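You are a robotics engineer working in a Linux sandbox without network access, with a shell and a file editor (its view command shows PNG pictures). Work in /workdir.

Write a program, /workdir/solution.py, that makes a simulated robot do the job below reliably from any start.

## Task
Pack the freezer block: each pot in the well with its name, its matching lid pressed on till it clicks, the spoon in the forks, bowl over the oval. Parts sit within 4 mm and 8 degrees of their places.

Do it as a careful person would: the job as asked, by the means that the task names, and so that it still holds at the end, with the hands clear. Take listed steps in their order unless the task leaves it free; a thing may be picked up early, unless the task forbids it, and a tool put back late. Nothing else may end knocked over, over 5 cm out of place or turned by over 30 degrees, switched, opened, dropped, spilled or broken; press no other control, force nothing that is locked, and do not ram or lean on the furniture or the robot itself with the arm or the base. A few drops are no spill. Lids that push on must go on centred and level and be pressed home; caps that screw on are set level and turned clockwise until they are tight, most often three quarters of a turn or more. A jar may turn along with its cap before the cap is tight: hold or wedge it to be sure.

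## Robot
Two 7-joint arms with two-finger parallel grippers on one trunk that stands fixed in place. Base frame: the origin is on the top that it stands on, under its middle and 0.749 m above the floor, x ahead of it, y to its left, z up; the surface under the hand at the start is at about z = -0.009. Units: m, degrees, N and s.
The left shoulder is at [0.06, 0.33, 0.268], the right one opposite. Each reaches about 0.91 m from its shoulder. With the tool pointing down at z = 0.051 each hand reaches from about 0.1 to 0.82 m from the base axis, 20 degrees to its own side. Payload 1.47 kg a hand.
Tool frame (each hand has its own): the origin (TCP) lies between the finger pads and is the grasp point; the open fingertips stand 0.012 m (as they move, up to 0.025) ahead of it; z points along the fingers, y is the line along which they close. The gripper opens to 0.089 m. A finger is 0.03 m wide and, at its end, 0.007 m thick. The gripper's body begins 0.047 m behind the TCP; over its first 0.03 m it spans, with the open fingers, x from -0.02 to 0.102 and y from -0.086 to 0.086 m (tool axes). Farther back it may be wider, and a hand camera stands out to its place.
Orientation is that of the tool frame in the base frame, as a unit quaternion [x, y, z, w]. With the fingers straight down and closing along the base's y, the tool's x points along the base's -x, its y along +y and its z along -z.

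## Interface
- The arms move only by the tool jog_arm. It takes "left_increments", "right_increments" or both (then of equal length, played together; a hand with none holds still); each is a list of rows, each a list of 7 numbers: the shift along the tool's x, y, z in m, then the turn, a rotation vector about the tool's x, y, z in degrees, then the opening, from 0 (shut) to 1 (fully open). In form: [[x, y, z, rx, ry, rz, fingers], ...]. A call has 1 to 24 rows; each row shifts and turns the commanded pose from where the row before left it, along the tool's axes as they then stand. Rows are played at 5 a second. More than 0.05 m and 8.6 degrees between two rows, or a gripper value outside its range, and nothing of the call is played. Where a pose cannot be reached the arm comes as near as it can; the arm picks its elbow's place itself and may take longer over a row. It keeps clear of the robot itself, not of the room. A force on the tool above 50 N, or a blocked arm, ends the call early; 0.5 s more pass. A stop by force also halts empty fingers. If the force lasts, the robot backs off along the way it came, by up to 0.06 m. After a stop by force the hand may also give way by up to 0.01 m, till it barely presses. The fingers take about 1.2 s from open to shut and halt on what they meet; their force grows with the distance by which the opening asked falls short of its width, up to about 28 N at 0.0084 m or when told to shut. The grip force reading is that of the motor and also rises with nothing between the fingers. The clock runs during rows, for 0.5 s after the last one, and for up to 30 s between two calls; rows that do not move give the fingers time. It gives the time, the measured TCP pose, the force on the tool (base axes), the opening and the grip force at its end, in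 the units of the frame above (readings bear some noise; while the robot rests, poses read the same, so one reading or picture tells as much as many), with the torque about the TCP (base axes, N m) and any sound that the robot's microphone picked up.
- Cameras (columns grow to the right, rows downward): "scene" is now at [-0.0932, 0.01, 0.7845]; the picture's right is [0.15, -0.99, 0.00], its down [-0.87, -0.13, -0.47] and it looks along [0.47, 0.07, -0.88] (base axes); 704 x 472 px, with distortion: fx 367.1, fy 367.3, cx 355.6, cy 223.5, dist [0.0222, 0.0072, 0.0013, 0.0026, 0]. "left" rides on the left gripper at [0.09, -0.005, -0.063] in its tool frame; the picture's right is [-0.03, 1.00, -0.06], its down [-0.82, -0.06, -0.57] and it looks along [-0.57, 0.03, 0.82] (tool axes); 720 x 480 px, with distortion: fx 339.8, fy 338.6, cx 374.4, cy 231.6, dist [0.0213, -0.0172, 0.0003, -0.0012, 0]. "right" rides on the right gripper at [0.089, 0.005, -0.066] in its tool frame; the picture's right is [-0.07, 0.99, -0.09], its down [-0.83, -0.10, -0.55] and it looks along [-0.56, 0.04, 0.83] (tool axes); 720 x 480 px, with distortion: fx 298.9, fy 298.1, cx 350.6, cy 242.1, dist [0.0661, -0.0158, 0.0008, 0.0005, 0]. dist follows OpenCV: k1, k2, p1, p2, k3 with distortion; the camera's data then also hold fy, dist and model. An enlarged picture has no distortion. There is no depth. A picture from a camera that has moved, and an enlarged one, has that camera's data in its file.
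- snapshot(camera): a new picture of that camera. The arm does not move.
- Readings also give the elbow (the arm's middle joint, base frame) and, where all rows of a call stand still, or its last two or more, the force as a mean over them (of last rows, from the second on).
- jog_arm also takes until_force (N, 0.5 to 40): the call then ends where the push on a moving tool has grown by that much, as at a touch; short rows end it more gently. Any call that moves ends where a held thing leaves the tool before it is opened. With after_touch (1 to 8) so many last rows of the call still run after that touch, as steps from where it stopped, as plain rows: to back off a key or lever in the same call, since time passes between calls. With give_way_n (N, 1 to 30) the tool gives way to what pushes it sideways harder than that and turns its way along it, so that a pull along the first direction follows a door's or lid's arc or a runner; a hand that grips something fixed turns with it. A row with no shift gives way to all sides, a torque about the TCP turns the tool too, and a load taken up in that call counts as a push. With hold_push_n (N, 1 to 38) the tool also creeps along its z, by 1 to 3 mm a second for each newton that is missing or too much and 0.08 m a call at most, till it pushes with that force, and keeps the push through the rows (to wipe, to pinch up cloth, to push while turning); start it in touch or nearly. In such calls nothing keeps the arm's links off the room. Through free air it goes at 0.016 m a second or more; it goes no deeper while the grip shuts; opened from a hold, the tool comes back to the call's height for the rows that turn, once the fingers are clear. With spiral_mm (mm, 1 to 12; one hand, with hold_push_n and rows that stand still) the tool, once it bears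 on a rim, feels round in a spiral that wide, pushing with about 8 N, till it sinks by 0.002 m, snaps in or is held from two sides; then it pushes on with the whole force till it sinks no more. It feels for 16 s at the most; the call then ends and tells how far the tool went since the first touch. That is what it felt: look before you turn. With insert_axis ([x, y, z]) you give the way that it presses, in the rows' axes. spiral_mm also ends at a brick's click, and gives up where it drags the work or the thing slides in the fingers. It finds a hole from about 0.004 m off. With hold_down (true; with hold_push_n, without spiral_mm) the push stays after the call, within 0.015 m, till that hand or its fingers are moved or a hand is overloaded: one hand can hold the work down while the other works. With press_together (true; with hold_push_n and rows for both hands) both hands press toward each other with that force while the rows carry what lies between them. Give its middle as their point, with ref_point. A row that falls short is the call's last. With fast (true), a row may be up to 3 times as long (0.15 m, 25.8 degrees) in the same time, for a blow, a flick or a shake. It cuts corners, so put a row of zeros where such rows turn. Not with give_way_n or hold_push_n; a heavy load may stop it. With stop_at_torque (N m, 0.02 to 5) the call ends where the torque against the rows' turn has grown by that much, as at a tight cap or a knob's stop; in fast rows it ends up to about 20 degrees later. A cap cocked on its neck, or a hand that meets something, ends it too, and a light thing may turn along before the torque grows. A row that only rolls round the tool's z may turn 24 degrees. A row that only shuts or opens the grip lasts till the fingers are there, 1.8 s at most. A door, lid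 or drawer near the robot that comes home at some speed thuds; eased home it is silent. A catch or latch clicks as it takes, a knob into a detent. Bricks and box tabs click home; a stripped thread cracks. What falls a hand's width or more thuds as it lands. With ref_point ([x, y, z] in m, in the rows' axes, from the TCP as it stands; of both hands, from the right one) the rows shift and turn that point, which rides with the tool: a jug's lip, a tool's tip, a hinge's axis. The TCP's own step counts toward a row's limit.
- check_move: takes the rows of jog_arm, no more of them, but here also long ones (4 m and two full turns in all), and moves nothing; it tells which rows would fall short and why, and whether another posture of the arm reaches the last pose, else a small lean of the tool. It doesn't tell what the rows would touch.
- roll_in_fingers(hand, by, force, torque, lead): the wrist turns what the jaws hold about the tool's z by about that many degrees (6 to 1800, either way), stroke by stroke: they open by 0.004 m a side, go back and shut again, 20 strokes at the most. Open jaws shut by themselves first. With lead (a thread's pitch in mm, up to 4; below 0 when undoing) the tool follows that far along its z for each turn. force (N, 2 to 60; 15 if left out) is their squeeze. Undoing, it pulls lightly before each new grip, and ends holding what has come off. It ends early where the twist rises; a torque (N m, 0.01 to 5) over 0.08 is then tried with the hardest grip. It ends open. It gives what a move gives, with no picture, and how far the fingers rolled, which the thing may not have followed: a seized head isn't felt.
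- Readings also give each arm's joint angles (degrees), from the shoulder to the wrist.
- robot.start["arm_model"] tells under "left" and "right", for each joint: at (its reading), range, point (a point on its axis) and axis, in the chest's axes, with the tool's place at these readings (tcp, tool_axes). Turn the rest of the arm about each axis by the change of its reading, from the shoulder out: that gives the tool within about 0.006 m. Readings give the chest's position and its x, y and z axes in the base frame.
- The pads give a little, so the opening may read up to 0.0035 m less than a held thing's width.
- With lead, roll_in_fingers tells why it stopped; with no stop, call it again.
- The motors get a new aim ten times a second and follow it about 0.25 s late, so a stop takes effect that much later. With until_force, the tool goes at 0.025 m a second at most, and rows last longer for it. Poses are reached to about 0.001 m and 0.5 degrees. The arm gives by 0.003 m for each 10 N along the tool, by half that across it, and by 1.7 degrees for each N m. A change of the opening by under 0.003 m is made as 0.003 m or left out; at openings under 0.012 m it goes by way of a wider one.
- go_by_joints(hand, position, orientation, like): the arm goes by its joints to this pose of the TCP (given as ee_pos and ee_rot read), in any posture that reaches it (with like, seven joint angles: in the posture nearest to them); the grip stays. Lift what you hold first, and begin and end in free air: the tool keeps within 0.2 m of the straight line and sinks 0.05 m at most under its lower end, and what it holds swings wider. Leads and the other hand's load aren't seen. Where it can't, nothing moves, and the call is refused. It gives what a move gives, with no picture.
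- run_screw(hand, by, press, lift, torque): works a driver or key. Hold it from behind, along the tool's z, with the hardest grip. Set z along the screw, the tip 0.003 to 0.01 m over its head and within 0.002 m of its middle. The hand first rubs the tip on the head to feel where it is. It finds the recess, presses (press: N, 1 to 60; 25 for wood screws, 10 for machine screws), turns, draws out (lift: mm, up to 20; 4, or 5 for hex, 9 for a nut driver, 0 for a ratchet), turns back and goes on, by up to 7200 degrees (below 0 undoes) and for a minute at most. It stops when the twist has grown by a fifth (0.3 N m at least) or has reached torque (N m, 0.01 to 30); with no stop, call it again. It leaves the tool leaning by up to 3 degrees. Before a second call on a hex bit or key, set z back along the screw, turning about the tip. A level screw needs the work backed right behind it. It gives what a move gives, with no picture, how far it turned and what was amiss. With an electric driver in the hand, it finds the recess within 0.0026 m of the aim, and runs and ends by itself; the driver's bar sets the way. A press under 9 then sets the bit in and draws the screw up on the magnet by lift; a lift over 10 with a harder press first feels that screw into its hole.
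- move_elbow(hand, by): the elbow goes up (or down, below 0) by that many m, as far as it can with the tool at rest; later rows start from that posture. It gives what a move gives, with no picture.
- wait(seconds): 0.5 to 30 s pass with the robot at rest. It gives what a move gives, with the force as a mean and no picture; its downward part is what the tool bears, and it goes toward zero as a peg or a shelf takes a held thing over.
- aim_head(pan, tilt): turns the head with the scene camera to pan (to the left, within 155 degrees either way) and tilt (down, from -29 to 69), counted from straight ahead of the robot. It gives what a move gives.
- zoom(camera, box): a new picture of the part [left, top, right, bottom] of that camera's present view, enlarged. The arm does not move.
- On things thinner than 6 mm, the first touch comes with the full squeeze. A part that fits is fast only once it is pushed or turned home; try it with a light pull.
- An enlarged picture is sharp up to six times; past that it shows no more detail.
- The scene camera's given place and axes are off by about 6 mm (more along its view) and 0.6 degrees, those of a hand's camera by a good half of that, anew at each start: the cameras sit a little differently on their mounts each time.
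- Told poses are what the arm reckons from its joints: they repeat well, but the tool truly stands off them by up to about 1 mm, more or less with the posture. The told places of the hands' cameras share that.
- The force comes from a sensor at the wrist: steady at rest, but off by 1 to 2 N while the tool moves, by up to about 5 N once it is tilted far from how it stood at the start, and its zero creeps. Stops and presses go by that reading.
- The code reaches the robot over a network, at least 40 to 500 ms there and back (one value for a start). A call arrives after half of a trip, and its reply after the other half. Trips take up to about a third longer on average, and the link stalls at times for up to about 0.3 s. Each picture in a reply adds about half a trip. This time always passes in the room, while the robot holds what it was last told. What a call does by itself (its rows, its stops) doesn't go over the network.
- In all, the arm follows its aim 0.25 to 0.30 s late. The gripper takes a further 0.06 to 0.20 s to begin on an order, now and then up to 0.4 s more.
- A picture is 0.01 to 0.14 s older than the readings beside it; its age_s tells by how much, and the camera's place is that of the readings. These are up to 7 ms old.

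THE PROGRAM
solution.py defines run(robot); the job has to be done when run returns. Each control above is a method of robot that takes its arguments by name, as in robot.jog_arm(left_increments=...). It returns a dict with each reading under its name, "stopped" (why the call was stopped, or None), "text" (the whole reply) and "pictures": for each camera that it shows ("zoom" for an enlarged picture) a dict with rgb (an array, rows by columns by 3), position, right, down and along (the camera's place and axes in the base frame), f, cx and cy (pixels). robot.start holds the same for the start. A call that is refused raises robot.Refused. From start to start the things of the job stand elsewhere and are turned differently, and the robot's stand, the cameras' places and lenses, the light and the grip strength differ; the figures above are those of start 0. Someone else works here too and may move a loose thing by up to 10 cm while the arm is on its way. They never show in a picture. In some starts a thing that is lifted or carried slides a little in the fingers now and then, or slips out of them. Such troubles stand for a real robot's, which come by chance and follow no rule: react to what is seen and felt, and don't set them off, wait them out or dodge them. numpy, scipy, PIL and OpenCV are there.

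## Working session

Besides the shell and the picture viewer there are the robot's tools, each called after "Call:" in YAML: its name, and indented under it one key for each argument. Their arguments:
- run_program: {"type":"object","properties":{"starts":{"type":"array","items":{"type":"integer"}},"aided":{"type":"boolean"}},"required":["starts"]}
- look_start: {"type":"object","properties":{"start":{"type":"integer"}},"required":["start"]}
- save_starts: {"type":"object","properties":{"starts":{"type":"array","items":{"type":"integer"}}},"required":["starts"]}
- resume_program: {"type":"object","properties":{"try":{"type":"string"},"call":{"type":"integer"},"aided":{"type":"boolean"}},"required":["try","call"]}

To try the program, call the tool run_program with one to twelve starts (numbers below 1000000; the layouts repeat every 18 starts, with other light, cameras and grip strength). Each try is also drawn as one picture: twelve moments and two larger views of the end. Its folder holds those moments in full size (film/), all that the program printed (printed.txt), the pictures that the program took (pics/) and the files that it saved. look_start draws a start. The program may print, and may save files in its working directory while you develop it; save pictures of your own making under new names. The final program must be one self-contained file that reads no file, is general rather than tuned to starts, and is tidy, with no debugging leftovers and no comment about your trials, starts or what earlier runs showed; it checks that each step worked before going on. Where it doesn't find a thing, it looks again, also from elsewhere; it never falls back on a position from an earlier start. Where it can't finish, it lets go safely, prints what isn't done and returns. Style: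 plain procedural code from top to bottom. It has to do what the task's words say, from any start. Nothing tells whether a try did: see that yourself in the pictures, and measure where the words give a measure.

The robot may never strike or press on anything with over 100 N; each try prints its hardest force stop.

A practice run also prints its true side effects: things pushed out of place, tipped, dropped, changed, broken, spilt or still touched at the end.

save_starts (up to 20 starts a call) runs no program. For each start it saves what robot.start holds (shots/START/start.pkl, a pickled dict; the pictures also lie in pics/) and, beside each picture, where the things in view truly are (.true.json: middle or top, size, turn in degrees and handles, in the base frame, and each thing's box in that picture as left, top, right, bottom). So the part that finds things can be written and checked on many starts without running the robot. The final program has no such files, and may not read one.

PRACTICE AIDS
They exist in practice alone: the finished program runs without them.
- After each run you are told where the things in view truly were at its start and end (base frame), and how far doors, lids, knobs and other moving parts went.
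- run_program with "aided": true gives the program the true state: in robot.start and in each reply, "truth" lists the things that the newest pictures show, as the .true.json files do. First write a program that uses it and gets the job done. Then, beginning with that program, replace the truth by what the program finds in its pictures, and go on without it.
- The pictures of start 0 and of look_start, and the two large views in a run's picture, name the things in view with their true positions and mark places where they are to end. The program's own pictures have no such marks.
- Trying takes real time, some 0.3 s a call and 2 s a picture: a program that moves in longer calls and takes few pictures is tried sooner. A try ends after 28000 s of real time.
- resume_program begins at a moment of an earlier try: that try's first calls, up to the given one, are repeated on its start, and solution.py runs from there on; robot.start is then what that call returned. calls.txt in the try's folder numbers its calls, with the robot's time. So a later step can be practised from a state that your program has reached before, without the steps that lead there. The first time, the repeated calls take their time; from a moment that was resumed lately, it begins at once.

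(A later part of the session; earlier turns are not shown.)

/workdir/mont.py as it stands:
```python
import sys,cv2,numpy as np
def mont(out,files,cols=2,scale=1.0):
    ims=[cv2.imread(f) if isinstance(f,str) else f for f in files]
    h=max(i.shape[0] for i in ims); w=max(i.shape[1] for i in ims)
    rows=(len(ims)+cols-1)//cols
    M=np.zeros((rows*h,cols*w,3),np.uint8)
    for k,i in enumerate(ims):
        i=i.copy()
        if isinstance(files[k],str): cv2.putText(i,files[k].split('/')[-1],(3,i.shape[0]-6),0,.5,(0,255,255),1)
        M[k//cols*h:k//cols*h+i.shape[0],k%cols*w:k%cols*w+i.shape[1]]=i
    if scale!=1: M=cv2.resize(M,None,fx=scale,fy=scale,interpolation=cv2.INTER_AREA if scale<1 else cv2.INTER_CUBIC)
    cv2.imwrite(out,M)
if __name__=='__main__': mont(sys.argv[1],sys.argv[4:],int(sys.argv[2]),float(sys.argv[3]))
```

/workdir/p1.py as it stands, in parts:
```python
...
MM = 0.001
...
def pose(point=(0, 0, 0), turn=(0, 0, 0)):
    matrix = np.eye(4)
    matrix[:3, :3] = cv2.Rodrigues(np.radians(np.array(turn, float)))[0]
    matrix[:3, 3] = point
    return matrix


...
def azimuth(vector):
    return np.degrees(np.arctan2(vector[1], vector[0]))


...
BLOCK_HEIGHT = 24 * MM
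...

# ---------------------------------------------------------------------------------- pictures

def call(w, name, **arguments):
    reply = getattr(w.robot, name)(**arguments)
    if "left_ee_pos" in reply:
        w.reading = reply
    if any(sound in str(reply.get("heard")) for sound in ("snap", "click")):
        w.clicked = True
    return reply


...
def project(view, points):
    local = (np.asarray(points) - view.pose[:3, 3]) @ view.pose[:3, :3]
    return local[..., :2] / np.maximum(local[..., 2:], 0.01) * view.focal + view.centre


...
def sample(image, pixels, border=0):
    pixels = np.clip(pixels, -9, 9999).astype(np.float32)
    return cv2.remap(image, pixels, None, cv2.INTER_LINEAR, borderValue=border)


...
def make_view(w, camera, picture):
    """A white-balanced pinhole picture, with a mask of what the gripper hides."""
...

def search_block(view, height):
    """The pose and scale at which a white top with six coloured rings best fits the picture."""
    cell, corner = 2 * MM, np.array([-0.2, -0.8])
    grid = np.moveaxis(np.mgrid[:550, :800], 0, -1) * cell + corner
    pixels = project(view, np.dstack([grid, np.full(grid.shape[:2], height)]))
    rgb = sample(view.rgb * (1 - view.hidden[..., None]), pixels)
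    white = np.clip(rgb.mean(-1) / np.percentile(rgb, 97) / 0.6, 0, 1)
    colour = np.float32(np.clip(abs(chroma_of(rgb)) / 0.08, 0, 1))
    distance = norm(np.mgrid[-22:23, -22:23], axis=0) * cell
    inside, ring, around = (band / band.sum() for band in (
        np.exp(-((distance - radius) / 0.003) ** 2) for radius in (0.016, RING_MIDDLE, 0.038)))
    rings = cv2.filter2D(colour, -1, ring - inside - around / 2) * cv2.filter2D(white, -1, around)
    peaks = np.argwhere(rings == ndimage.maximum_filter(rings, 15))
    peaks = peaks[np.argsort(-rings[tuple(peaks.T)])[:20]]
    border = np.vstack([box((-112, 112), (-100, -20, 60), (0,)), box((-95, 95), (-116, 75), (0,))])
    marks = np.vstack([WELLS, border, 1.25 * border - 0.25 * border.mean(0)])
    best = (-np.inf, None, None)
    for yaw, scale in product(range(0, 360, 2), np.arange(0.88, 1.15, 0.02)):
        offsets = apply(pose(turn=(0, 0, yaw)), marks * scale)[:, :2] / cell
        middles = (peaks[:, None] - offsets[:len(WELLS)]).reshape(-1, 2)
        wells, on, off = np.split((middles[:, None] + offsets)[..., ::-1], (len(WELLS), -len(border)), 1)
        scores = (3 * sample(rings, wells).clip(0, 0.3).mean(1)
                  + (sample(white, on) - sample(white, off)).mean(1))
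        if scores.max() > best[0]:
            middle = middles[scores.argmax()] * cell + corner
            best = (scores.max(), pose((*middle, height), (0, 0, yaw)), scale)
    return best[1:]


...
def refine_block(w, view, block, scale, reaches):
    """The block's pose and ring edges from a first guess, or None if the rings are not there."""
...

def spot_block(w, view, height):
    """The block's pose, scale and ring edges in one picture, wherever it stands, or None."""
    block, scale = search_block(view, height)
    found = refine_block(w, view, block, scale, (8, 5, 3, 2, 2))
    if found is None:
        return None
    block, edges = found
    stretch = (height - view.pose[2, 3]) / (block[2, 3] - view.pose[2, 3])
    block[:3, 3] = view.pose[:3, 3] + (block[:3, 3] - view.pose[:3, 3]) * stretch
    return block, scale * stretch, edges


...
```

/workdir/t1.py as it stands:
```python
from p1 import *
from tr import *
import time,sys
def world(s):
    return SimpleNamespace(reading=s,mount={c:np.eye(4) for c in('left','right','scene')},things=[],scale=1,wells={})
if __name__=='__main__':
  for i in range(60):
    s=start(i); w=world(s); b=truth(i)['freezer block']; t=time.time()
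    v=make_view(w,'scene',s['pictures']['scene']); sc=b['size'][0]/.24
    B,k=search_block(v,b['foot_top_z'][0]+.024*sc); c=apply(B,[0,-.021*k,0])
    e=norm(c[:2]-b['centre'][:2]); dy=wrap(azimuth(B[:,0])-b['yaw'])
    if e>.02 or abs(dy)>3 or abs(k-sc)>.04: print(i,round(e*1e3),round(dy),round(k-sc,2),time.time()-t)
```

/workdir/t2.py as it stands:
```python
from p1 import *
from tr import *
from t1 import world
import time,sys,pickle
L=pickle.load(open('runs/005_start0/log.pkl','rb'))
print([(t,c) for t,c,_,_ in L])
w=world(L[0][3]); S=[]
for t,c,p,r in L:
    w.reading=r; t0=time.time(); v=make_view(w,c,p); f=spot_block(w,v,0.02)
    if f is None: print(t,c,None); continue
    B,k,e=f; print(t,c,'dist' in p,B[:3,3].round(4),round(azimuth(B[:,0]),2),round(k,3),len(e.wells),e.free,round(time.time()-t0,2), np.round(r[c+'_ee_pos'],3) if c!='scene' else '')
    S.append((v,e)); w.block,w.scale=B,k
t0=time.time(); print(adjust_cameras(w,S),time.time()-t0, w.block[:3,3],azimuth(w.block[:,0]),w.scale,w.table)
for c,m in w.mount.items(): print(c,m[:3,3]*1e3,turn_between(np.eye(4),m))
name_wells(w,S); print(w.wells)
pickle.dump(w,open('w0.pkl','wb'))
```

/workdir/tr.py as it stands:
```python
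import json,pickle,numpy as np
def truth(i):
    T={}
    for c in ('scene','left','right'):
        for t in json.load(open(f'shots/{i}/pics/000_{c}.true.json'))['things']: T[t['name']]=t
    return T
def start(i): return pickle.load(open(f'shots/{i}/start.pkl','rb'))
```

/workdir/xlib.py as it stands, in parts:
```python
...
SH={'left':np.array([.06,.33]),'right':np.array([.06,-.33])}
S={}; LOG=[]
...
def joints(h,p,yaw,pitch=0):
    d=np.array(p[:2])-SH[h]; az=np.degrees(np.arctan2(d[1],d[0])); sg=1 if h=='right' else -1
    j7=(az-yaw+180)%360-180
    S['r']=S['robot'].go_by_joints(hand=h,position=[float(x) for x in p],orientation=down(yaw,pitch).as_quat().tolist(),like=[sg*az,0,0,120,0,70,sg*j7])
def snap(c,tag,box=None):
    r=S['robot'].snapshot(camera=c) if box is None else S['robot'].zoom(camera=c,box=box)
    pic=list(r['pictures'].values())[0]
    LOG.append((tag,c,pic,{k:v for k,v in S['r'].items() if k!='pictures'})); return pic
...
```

```bash
cd /workdir && python3 - <<'E'
s=open('p1.py').read()
s=s.replace('''def search_block(view, height):
    """The pose and scale at which a white top with six coloured rings best fits the picture."""
    cell, corner = 2 * MM, np.array([-0.2, -0.8])
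''','''def search_block(view, near):
    """The pose and scale at which a white top with six coloured rings best fits the picture."""
    cell, corner = 2 * MM, np.array([-0.2, -0.8])
    height = BLOCK_HEIGHT if near is None else near[2, 3]
    yaws = np.arange(0, 360, 2) if near is None else azimuth(near[:, 0]) + np.arange(-6, 7, 2)
''')
s=s.replace("np.percentile(rgb, 97)","np.percentile(view.rgb, 97)")
s=s.replace("product(range(0, 360, 2), np.arange(0.88, 1.15, 0.02))","product(yaws, np.arange(0.88, 1.15, 0.02))")
s=s.replace('''def spot_block(w, view, height):
    """The block's pose, scale and ring edges in one picture, wherever it stands, or None."""
    block, scale = search_block(view, height)
    found = refine_block(w, view, block, scale, (8, 5, 3, 2, 2))
    if found is None:
        return None
    block, edges = found
    stretch = (height - view.pose[2, 3]) / (block[2, 3] - view.pose[2, 3])''','''def spot_block(w, view):
    """The block's pose, scale and ring edges in one picture, wherever it stands, or None."""
    guess, scale = search_block(view, w.block)
    found = refine_block(w, view, guess, scale, (8, 5, 3, 2, 2))
    if found is None:
        return None
    block, edges = found
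    stretch = (guess[2, 3] - view.pose[2, 3]) / (block[2, 3] - view.pose[2, 3])''')
open('p1.py','w').write(s)
s=open('t2.py').read()
s=s.replace("spot_block(w,v,0.02)","spot_block(w,v)").replace("for t,c,p,r in L:","w.block=None\nfor t,c,p,r in [L[-1]]+[l for l in L if l[0]=='cal']:").replace("print([(t,c) for t,c,_,_ in L])\n","")
open('t2.py','w').write(s)
E
python3 t2.py; grep -n "cal" x1.py
```

```text
scene scene True [0.3308 0.1518 0.024 ] -89.06 1.016 193 216 0.51 
cal left True [0.3301 0.1499 0.024 ] -89.07 0.983 216 216 0.18 [0.314 0.151 0.171]
cal left True [0.3341 0.1468 0.024 ] -89.09 0.983 188 188 0.17 [0.314 0.151 0.171]
cal left True [0.3388 0.1486 0.024 ] -89.07 0.983 193 193 0.18 [0.314 0.151 0.17 ]
cal left True [0.3397 0.1536 0.024 ] -89.08 0.982 192 192 0.17 [0.314 0.151 0.17 ]
cal left True [0.3353 0.1566 0.024 ] -89.09 0.982 182 182 0.18 [0.314 0.151 0.17 ]
cal left True [0.3356 0.1508 0.024 ] -89.08 0.985 174 174 0.17 [0.262 0.187 0.13 ]
cal left True [0.3405 0.1473 0.024 ] -89.08 0.975 170 170 0.18 [0.33  0.14  0.165]
cal left True [0.3347 0.1522 0.024 ] -89.05 0.987 186 186 0.18 [0.337 0.241 0.135]
cal left True [0.3347 0.1514 0.024 ] -89.09 0.987 180 180 0.17 [0.239 0.098 0.135]
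cal left True [0.3383 0.1493 0.024 ] -89.07 0.995 168 168 0.17 [0.297 0.163 0.275]
cal right True [0.3351 0.1479 0.024 ] -89.29 0.96 201 201 0.17 [0.314 0.15  0.17 ]
cal right True [0.3381 0.1499 0.024 ] -89.31 0.959 216 216 0.18 [0.314 0.152 0.17 ]
cal right True [0.338  0.1534 0.024 ] -89.31 0.96 200 200 0.23 [0.314 0.15  0.17 ]
cal right True [0.3347 0.1549 0.024 ] -89.29 0.961 210 210 0.2 [0.314 0.151 0.17 ]
cal right True [0.3318 0.1532 0.024 ] -89.33 0.96 216 216 0.18 [0.315 0.151 0.17 ]
cal right True [0.3356 0.1498 0.024 ] -89.32 0.954 195 195 0.2 [0.281 0.096 0.131]
cal right True [0.3386 0.1546 0.024 ] -89.33 0.955 193 193 0.17 [0.325 0.168 0.164]
cal right True [0.3328 0.1507 0.024 ] -89.31 0.956 214 214 0.27 [0.233 0.167 0.139]
cal right True [0.3378 0.1504 0.024 ] -89.34 0.959 212 212 0.21 [0.373 0.081 0.135]
cal right True [0.337  0.1509 0.024 ] -89.3 0.978 196 196 0.16 [0.304 0.134 0.275]
True 0.37766551971435547 [0.33586814 0.15167161 0.01512504] -89.05723892810674 1.019064351814195 -0.009332503507228484
left [-1.07475413  0.15279766  1.75870311] [-0.15972593  0.13655142  0.03532442]
right [-1.31561762  1.2454326  -4.52243702] [ 0.16886097  0.05412859 -0.25713967]
scene [-0.36536592 -1.28804867  5.60979464] [-0.0789495   0.10134093 -0.00371579]
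{'orange': array([-0.08 ,  0.041,  0.   ]), 'green': array([0.   , 0.041, 0.   ]), 'purple': array([0.08 , 0.041, 0.   ]), 'yellow': array([-0.08 , -0.041,  0.   ]), 'red': array([ 0.   , -0.041,  0.   ]), 'brown': array([ 0.08 , -0.041,  0.   ])}
9:            go(h,[*B[:2],.17],down(y)); show(h,y); snap(h,'cal')
11:            R=down(y,pt); go(h,B-R.apply([.02,0,d]),R); show(h,y); snap(h,'cal')
```

```bash
cd /workdir && python3 - <<'E'
from p1 import *
from tr import *
from t1 import world
from mont import mont
s=start(0)
for h in ('left','right'): print([j['range'] for j in s['arm_model'][h]['joints']] if 'joints' in s['arm_model'][h] else s['arm_model'][h])
print([k for k in s])
ims=[]
for i in range(18):
    s=start(i); w=world(s); v=make_view(w,'scene',s['pictures']['scene'])
    print(i,v.pose[:3,3].round(3),s['head pan, tilt'],s['chest position'],s['left_ee_pos'],s['right_ee_pos'])
    g=np.moveaxis(np.mgrid[:370,:560],0,-1)*-.003+(.8,.84)
    im=sample(v.rgb,project(v,np.dstack([g,np.full(g.shape[:2],-.005)])))
    im=np.ascontiguousarray(np.clip(255*(im/255)**.7,0,255).astype(np.uint8)[...,::-1])
    for p in ((0,0),(.06,.33),(.06,-.33),v.pose[:2,3]): cv2.drawMarker(im,(int((.84-p[1])/.003),int((.8-p[0])/.003)),(0,0,255),0,8)
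    cv2.putText(im,str(i),(5,20),0,.7,(0,255,255),2); ims.append(im)
mont('v/a.png',ims[:9],3); mont('v/b.png',ims[9:],3)
E
```

```text
{'at': [63.3, -45.97, -35.44, 127.23, -24.69, 92.66, -144.22], 'range': [[-175.0, 175.0], [-116.0, 118.0], [-175.0, 175.0], [-3.0, 181.0], [-175.0, 175.0], [-95.0, 178.0], [-175.0, 175.0]], 'point': [[0.06, 0.33, 0.0], [0.06, 0.33, 0.0], [-0.0347, 0.5182, 0.2037], [0.0059, 0.5053, 0.2344], [0.2998, 0.3335, 0.3205], [0.2998, 0.3335, 0.3205], [0.3614, 0.2891, 0.2234]], 'axis': [[0.0, 0.0, -1.0], [0.8934, 0.4493, 0.0], [0.323, -0.6424, -0.695], [0.5468, 0.7261, -0.417], [-0.8105, 0.584, -0.0459], [0.5846, 0.8113, 0.0003], [0.0002, -0.0006, 1.0]], 'slides': [False, False, False, False, False, False, False], 'tcp': [0.3614, 0.2892, 0.0736], 'tool_axes': [[-1.0, -0.0002, 0.0002], [-0.0002, 1.0, 0.0006], [-0.0002, 0.0006, -1.0]]}
{'at': [46.75, -16.22, -9.03, 116.39, -2.56, 79.63, -141.36], 'range': [[-175.0, 175.0], [-116.0, 118.0], [-175.0, 175.0], [-3.0, 181.0], [-175.0, 175.0], [-95.0, 178.0], [-175.0, 175.0]], 'point': [[0.06, -0.33, 0.0], [0.06, -0.33, 0.0], [0.0039, -0.3896, 0.2814], [0.044, -0.359, 0.2959], [0.3206, -0.1431, 0.3105], [0.3206, -0.1431, 0.3105], [0.3801, -0.0958, 0.2136]], 'axis': [[0.0, 0.0, 1.0], [-0.7284, 0.6852, 0.0], [-0.1914, -0.2035, 0.9602], [-0.6161, 0.7864, 0.0438], [0.7695, 0.6129, -0.1796], [-0.623, 0.7822, 0.0], [0.0003, 0.0002, -1.0]], 'slides': [False, False, False, False, False, False, False], 'tcp': [0.3801, -0.0957, 0.0638], 'tool_axes': [[-1.0, 0.0018, -0.0003], [0.0018, 1.0, 0.0002], [0.0003, 0.0002, -1.0]]}
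['stopped', 'text', 'time_s', 'left_ee_pos', 'left_ee_rot', 'left_contact_force', 'left_torque', 'left_width', 'left_grip_force', 'left_joint angles', 'left_elbow', 'right_ee_pos', 'right_ee_rot', 'right_contact_force', 'right_torque', 'right_width', 'right_grip_force', 'right_joint angles', 'right_elbow', 'chest position', 'chest axes', 'head pan, tilt', 'pictures', 'arm_model']
0 [-0.093  0.01   0.784] [8.5, 61.7] [-0.0, -0.0, 0.2678] [0.3613, 0.2891, 0.3415] [0.3802, -0.0958, 0.3316]
1 [-0.093  0.006  0.785] [5.1, 61.6] [-0.0, 0.0, 0.2678] [0.3483, 0.1782, 0.3502] [0.4478, -0.1162, 0.286]
2 [-0.095 -0.008  0.782] [-7.2, 63.4] [-0.0002, -0.0001, 0.2681] [0.424, 0.1859, 0.2542] [0.3738, -0.1156, 0.3358]
3 [-0.094  0.011  0.784] [9.6, 62.3] [-0.0001, 0.0, 0.268] [0.4226, 0.2729, 0.337] [0.4494, -0.1107, 0.2763]
4 [-0.091  0.002  0.786] [1.2, 60.6] [-0.0001, 0.0, 0.2679] [0.4514, 0.2852, 0.2629] [0.4504, -0.1051, 0.2438]
5 [-0.099 -0.02   0.782] [-18.6, 64.2] [0.0001, 0.0001, 0.2679] [0.4628, -0.0073, 0.2455] [0.3706, -0.5058, 0.3511]
6 [-0.091  0.006  0.787] [5.4, 59.9] [0.0, -0.0, 0.2681] [0.3781, 0.2668, 0.3391] [0.383, -0.0824, 0.2987]
7 [-0.094 -0.022  0.786] [-18.4, 60.3] [-0.0001, -0.0001, 0.268] [0.3901, 0.0349, 0.324] [0.3972, -0.4403, 0.3375]
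8 [-0.098  0.031  0.786] [26.7, 60.6] [0.0, -0.0, 0.2679] [0.4086, 0.4934, 0.2669] [0.4625, 0.0127, 0.2894]
9 [-0.11  -0.035  0.779] [-35.1, 66.2] [0.0001, 0.0001, 0.2681] [0.4618, -0.0293, 0.2978] [0.4111, -0.4915, 0.3147]
10 [-0.094  0.004  0.783] [3.3, 63.1] [-0.0001, -0.0001, 0.268] [0.369, 0.1319, 0.3429] [0.3671, -0.135, 0.3055]
11 [-0.098  0.001  0.78 ] [1.1, 66.1] [0.0001, -0.0001, 0.268] [0.3804, 0.2649, 0.3175] [0.3778, -0.0999, 0.3181]
12 [-0.1   -0.013  0.779] [-12.0, 66.5] [0.0001, 0.0002, 0.268] [0.3896, 0.04, 0.3269] [0.3718, -0.2757, 0.3057]
13 [-0.103 -0.017  0.778] [-16.5, 67.8] [0.0001, -0.0001, 0.268] [0.4624, -0.0119, 0.3175] [0.3453, -0.5263, 0.3072]
14 [-0.093 -0.01   0.785] [-8.4, 61.3] [-0.0, -0.0001, 0.268] [0.4459, 0.1234, 0.2807] [0.414, -0.2065, 0.2853]
15 [-0.095  0.01   0.783] [8.9, 62.8] [-0.0, 0.0001, 0.2679] [0.3839, 0.2568, 0.3277] [0.4398, -0.1443, 0.2706]
16 [-0.093 -0.019  0.787] [-15.6, 59.9] [0.0001, -0.0001, 0.2679] [0.4244, 0.1838, 0.2938] [0.413, -0.2088, 0.2592]
17 [-0.092  0.006  0.785] [4.7, 61.1] [0.0, 0.0, 0.268] [0.3573, 0.161, 0.3204] [0.3766, -0.1062, 0.3298]
```

View /workdir/v/a.png

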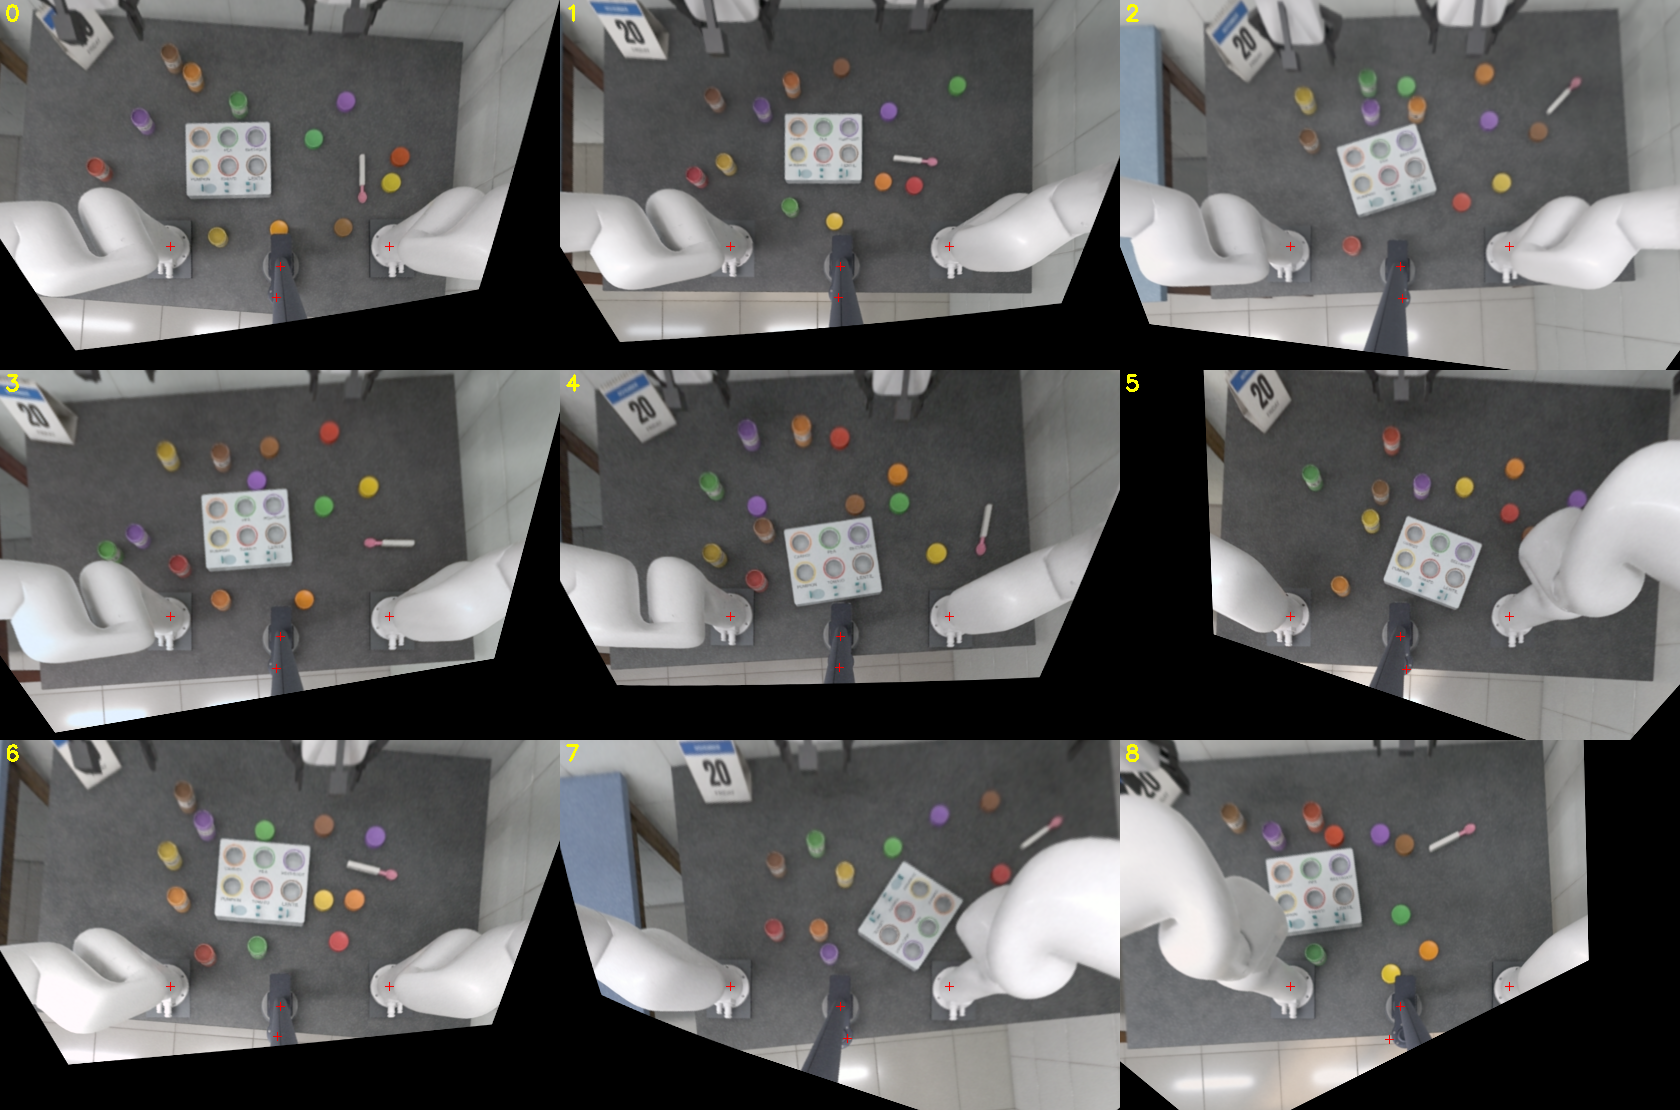

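View /workdir/v/b.png

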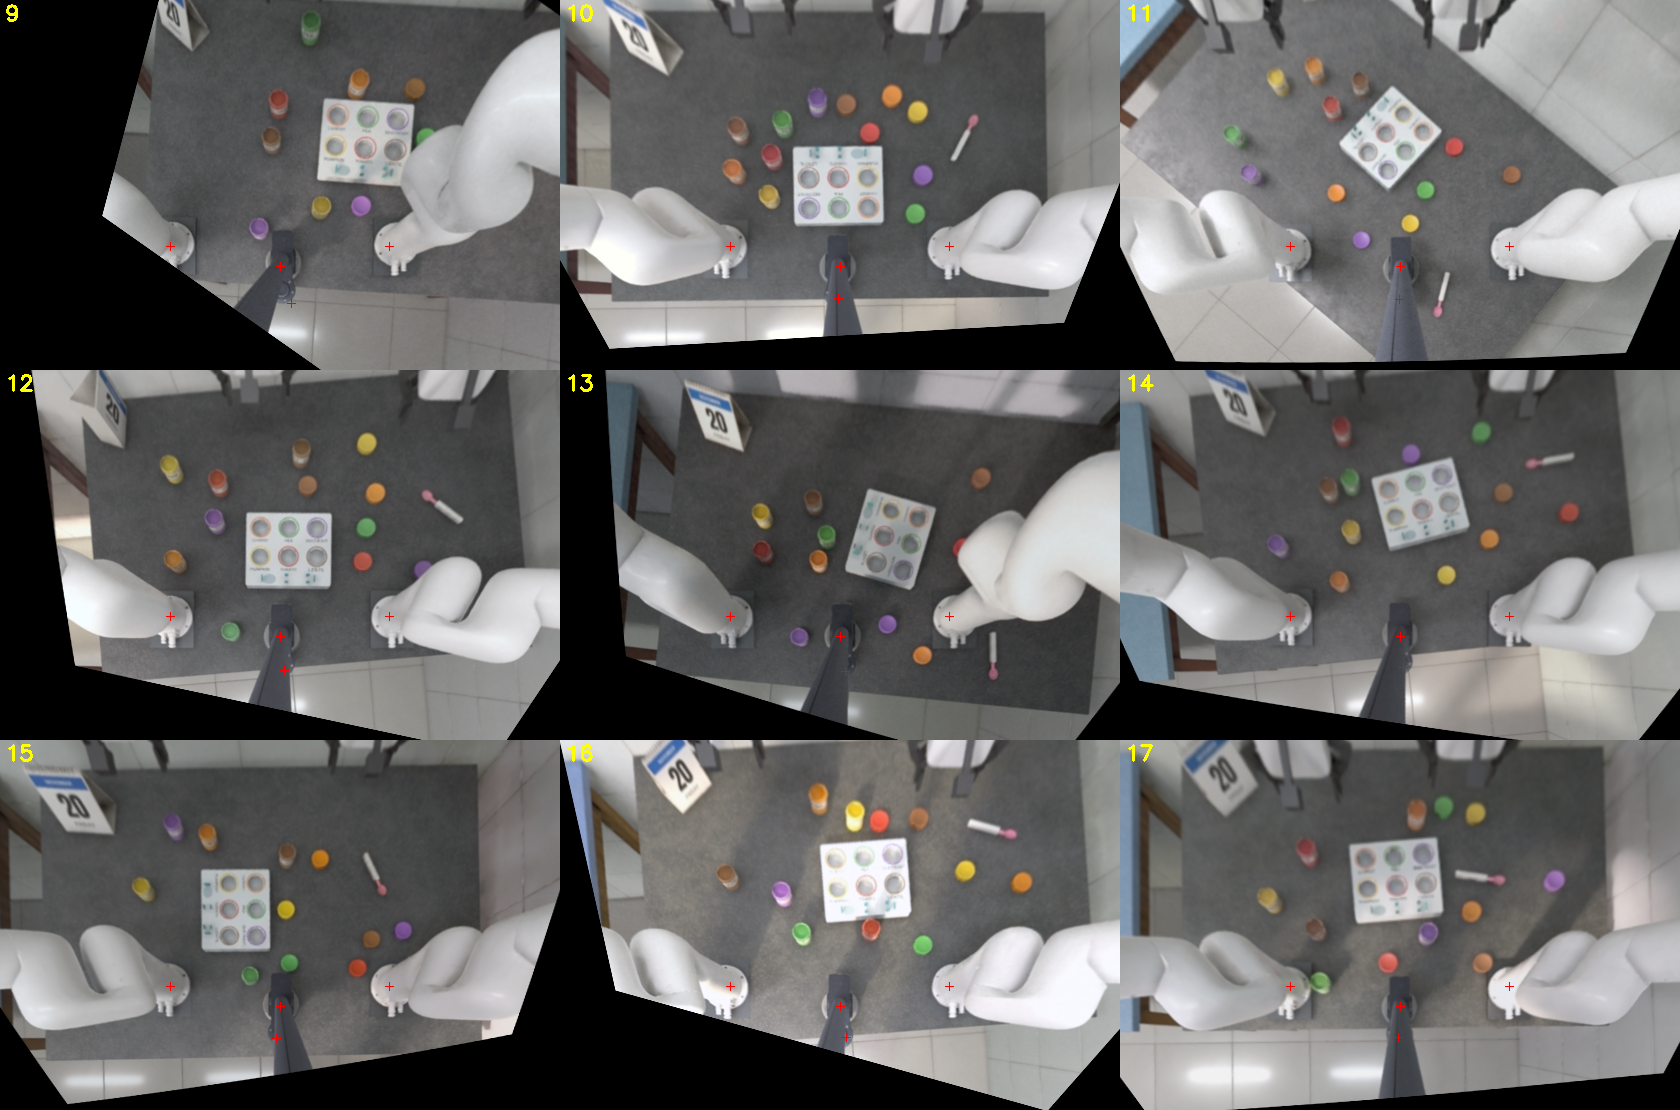

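```bash
cd /workdir && ls runs/010_start13 runs/010_start13/film runs/009_start13/pics | head -60; python3 mont.py v/a.png 2 1 runs/010_start13/film/$(ls runs/010_start13/film | head -1) runs/010_start13/film/$(ls runs/010_start13/film | tail -1) $(ls runs/009_start13/pics/*.png | head -4)
```

```text
runs/009_start13/pics:
000_left.json
000_left.png
000_right.json
000_right.png
000_scene.json
000_scene.png
004_scene.json
004_scene.png
006_scene.json
006_scene.png
008_scene.json
008_scene.png
010_scene.json
010_scene.png
012_scene.json
012_scene.png
015_right.json
015_right.png
037_scene.json
037_scene.png

runs/010_start13:
calls.txt
film
film.png
log.pkl
pics
printed.txt
solution.py

runs/010_start13/film:
00_0s.png
01_7s.png
02_7s.png
03_7s.png
04_9s.png
05_14s.png
06_14s.png
07_19s.png
08_26s.png
09_31s.png
10_31s.png
11_32s.png
```

View /workdir/v/a.png

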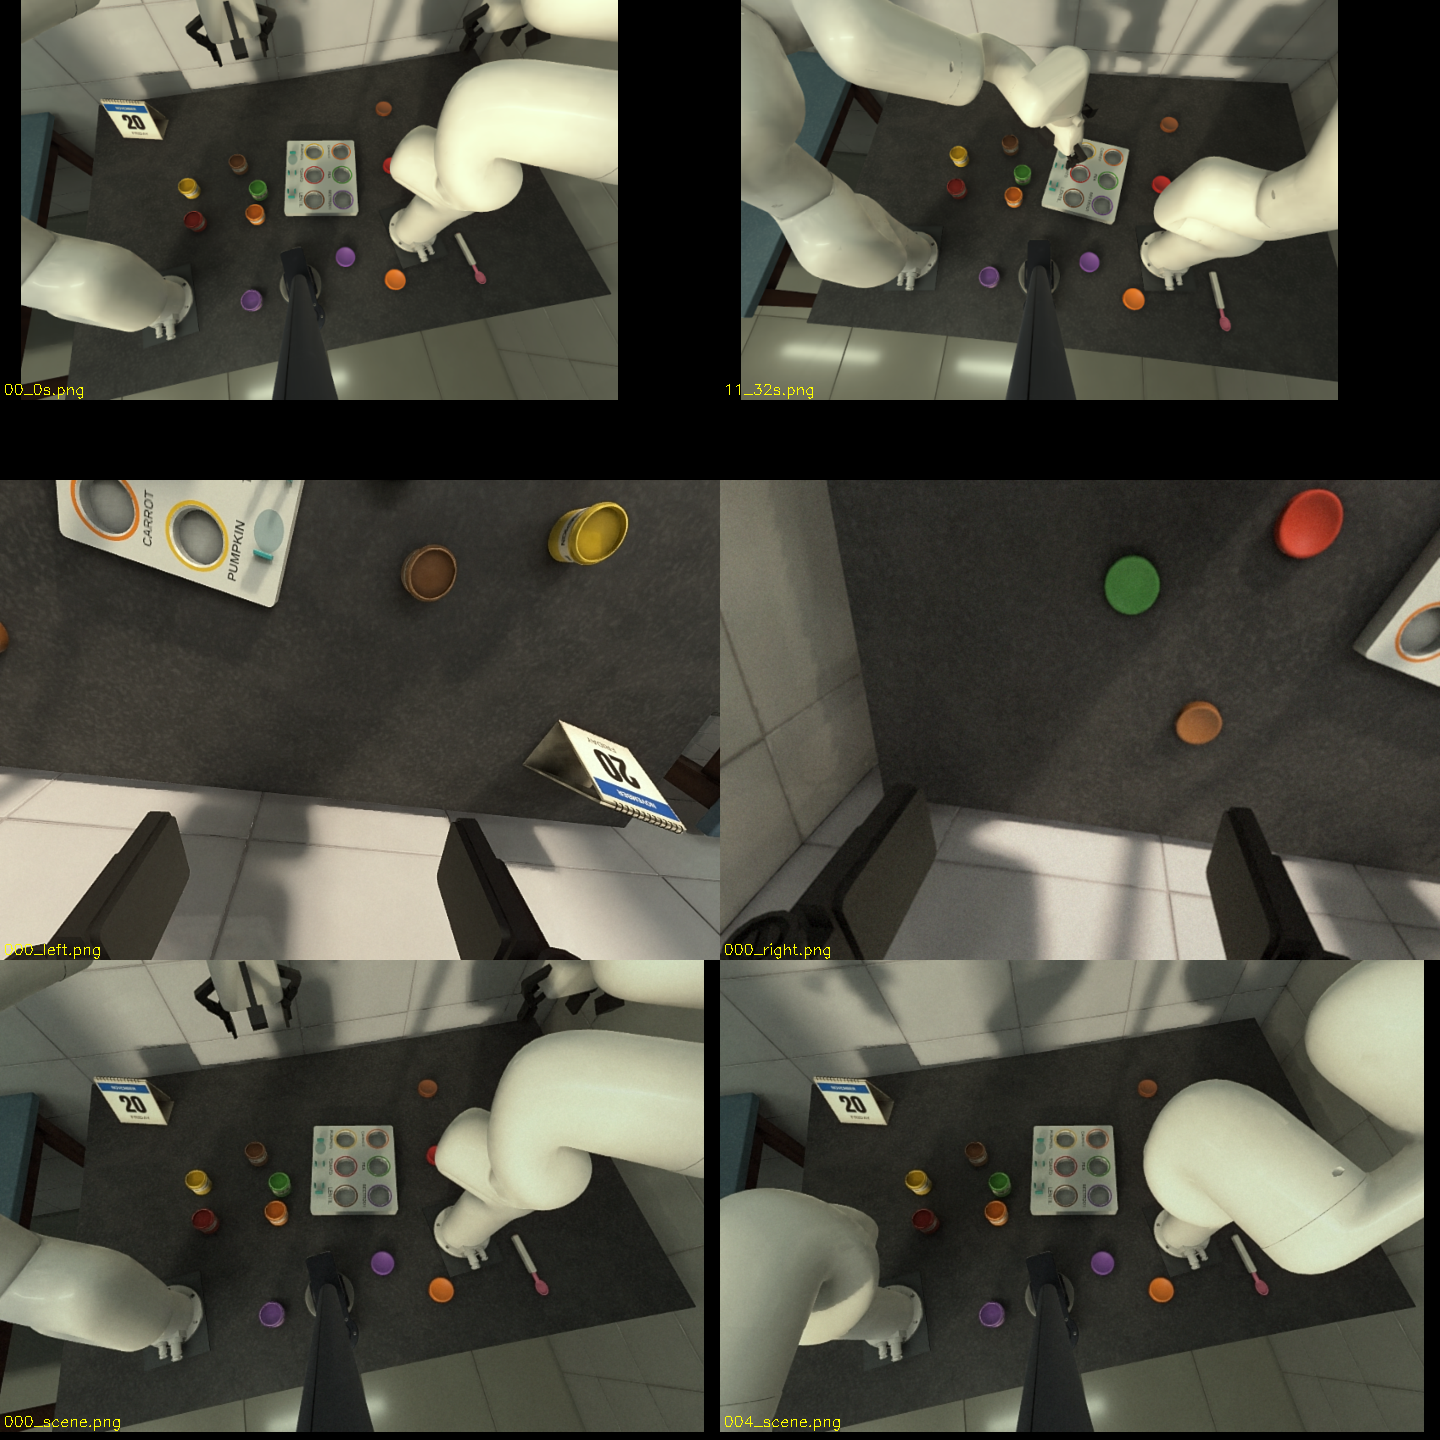

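```bash
cd /workdir && cat > x6.py <<'E'
def main(robot):
    def polar(h,az,r,z,lean):
        p=[*(SH[h]+r*np.array([np.cos(np.radians(az)),np.sin(np.radians(az))])),z]
        try: joints(h,p,az,lean); print(h,az,r,z,lean,S['r'][h+'_joint angles'],S['r'][h+'_elbow'],S['r']['time_s'],S['r']['stopped']); return True
        except robot.Refused as e: print(h,az,r,z,lean,str(e)[:80])
    polar('left',20,.28,.55,35); polar('right',-20,.28,.55,35)
    for c in ('scene','left','right'): snap(c,'park')
    for h,a in (('left',100),('left',-80),('left',20),('right',-100),('right',80),('right',-20)):
        if polar(h,a,.28,.55,35) and abs(a)!=20: snap(h,'out')
    for p,y,l in (([.25,.12,.3],25,-30),([-.15,.25,.35],100,-25),([.35,-.0,.35],0,-30)):
        try: joints('left',p,y,l); snap('left','post')
        except robot.Refused as e: print(p,str(e)[:80])
E
cat xlib.py x6.py > solution.py
```

```text
(no output)
```

Call:
run_program:
  starts: [13]
  aided: true

```text
start 13: the program ran to its end; ended at 30 s after 19 calls; force stops 0; side effects: none; picture: runs/013_start13/film.png
truly, at the start (base frame, m): freezer block middle [0.286, -0.137, 0.015], turned 164.0 degrees; carrot pot middle [0.218, 0.07, 0.02], turned -5.0 degrees; pea pot middle [0.288, 0.046, 0.02], turned -77.0 degrees; beetroot pot middle [-0.002, 0.124, 0.02], turned -166.0 degrees; pumpkin pot middle [0.349, 0.233, 0.02], turned -22.0 degrees; tomato pot middle [0.244, 0.23, 0.02], turned 33.0 degrees; lentil pot middle [0.388, 0.085, 0.02], turned -133.0 degrees; weaning spoon middle [-0.053, -0.441, 0.004], turned 1.0 degrees; orange pot lid middle [-0.051, -0.234, 0.003], turned -76.0 degrees; green pot lid middle [0.324, -0.499, 0.003], turned 34.0 degrees; purple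 pot lid middle [0.04, -0.131, 0.003], turned 31.0 degrees; red pot lid middle [0.264, -0.352, 0.003], turned -146.0 degrees; brown pot lid middle [0.47, -0.406, 0.003], turned 14.0 degrees
truly, at the end (base frame, m): freezer block middle [0.286, -0.137, 0.015], turned 164.0 degrees; carrot pot middle [0.218, 0.07, 0.02], turned -5.0 degrees; pea pot middle [0.288, 0.046, 0.02], turned -77.0 degrees; beetroot pot middle [-0.002, 0.124, 0.02], turned -166.0 degrees; pumpkin pot middle [0.349, 0.233, 0.02], turned -22.0 degrees; tomato pot middle [0.244, 0.23, 0.02], turned 33.0 degrees; lentil pot middle [0.388, 0.085, 0.02], turned -133.0 degrees; weaning spoon middle [-0.053, -0.441, 0.004], turned 1.0 degrees; orange pot lid middle [-0.051, -0.234, 0.003], turned -76.0 degrees; green pot lid middle [0.324, -0.499, 0.003], turned 34.0 degrees; purple pot lid middle [0.04, -0.131, 0.003], turned 31.0 degrees; yellow pot lid middle [0.119, -0.528, 0.003], turned 109.0 degrees; red pot lid middle [0.264, -0.352, 0.003], turned -146.0 degrees; brown pot lid middle [0.47, -0.406, 0.003], turned 14.0 degrees
```

```bash
cd /workdir && head -12 runs/013_start13/printed.txt | cut -c1-200; python3 mont.py v/a.png 3 .85 $(ls runs/013_start13/pics/*.png | tail -n +4)
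```

```text
left 20 0.28 0.55 35 [-21.2, -52.0, 0.3, 116.2, 1.0, 80.9, -0.7] [-0.125, 0.258, 0.4901] 3.5 None
right -20 0.28 0.55 35 [-67.1, -25.4, 18.7, 83.9, -156.2, -87.8, 158.1] [0.044, -0.2491, 0.5541] 8.1 None
left 100 0.28 0.55 35 [-97.0, -52.0, -0.9, 116.3, -2.0, 80.8, 1.6] [0.0831, 0.133, 0.49] 11.0 None
left -80 0.28 0.55 35 [77.7, -51.8, 0.9, 116.0, 1.5, 81.0, -1.3] [0.0172, 0.523, 0.49] 15.4 None
left 20 0.28 0.55 35 [-20.7, -52.1, 0.3, 116.4, 0.3, 80.5, -0.2] [-0.1262, 0.2591, 0.4892] 18.3 None
right -100 0.28 0.55 35 it found no way there; nothing moved
right 80 0.28 0.55 35 it found no way there; nothing moved
right -20 0.28 0.55 35 [-67.1, -25.4, 18.7, 83.8, -156.2, -87.8, 158.1] [0.044, -0.2491, 0.5541] 19.3 None
                                                                                                                                                                                                        
```

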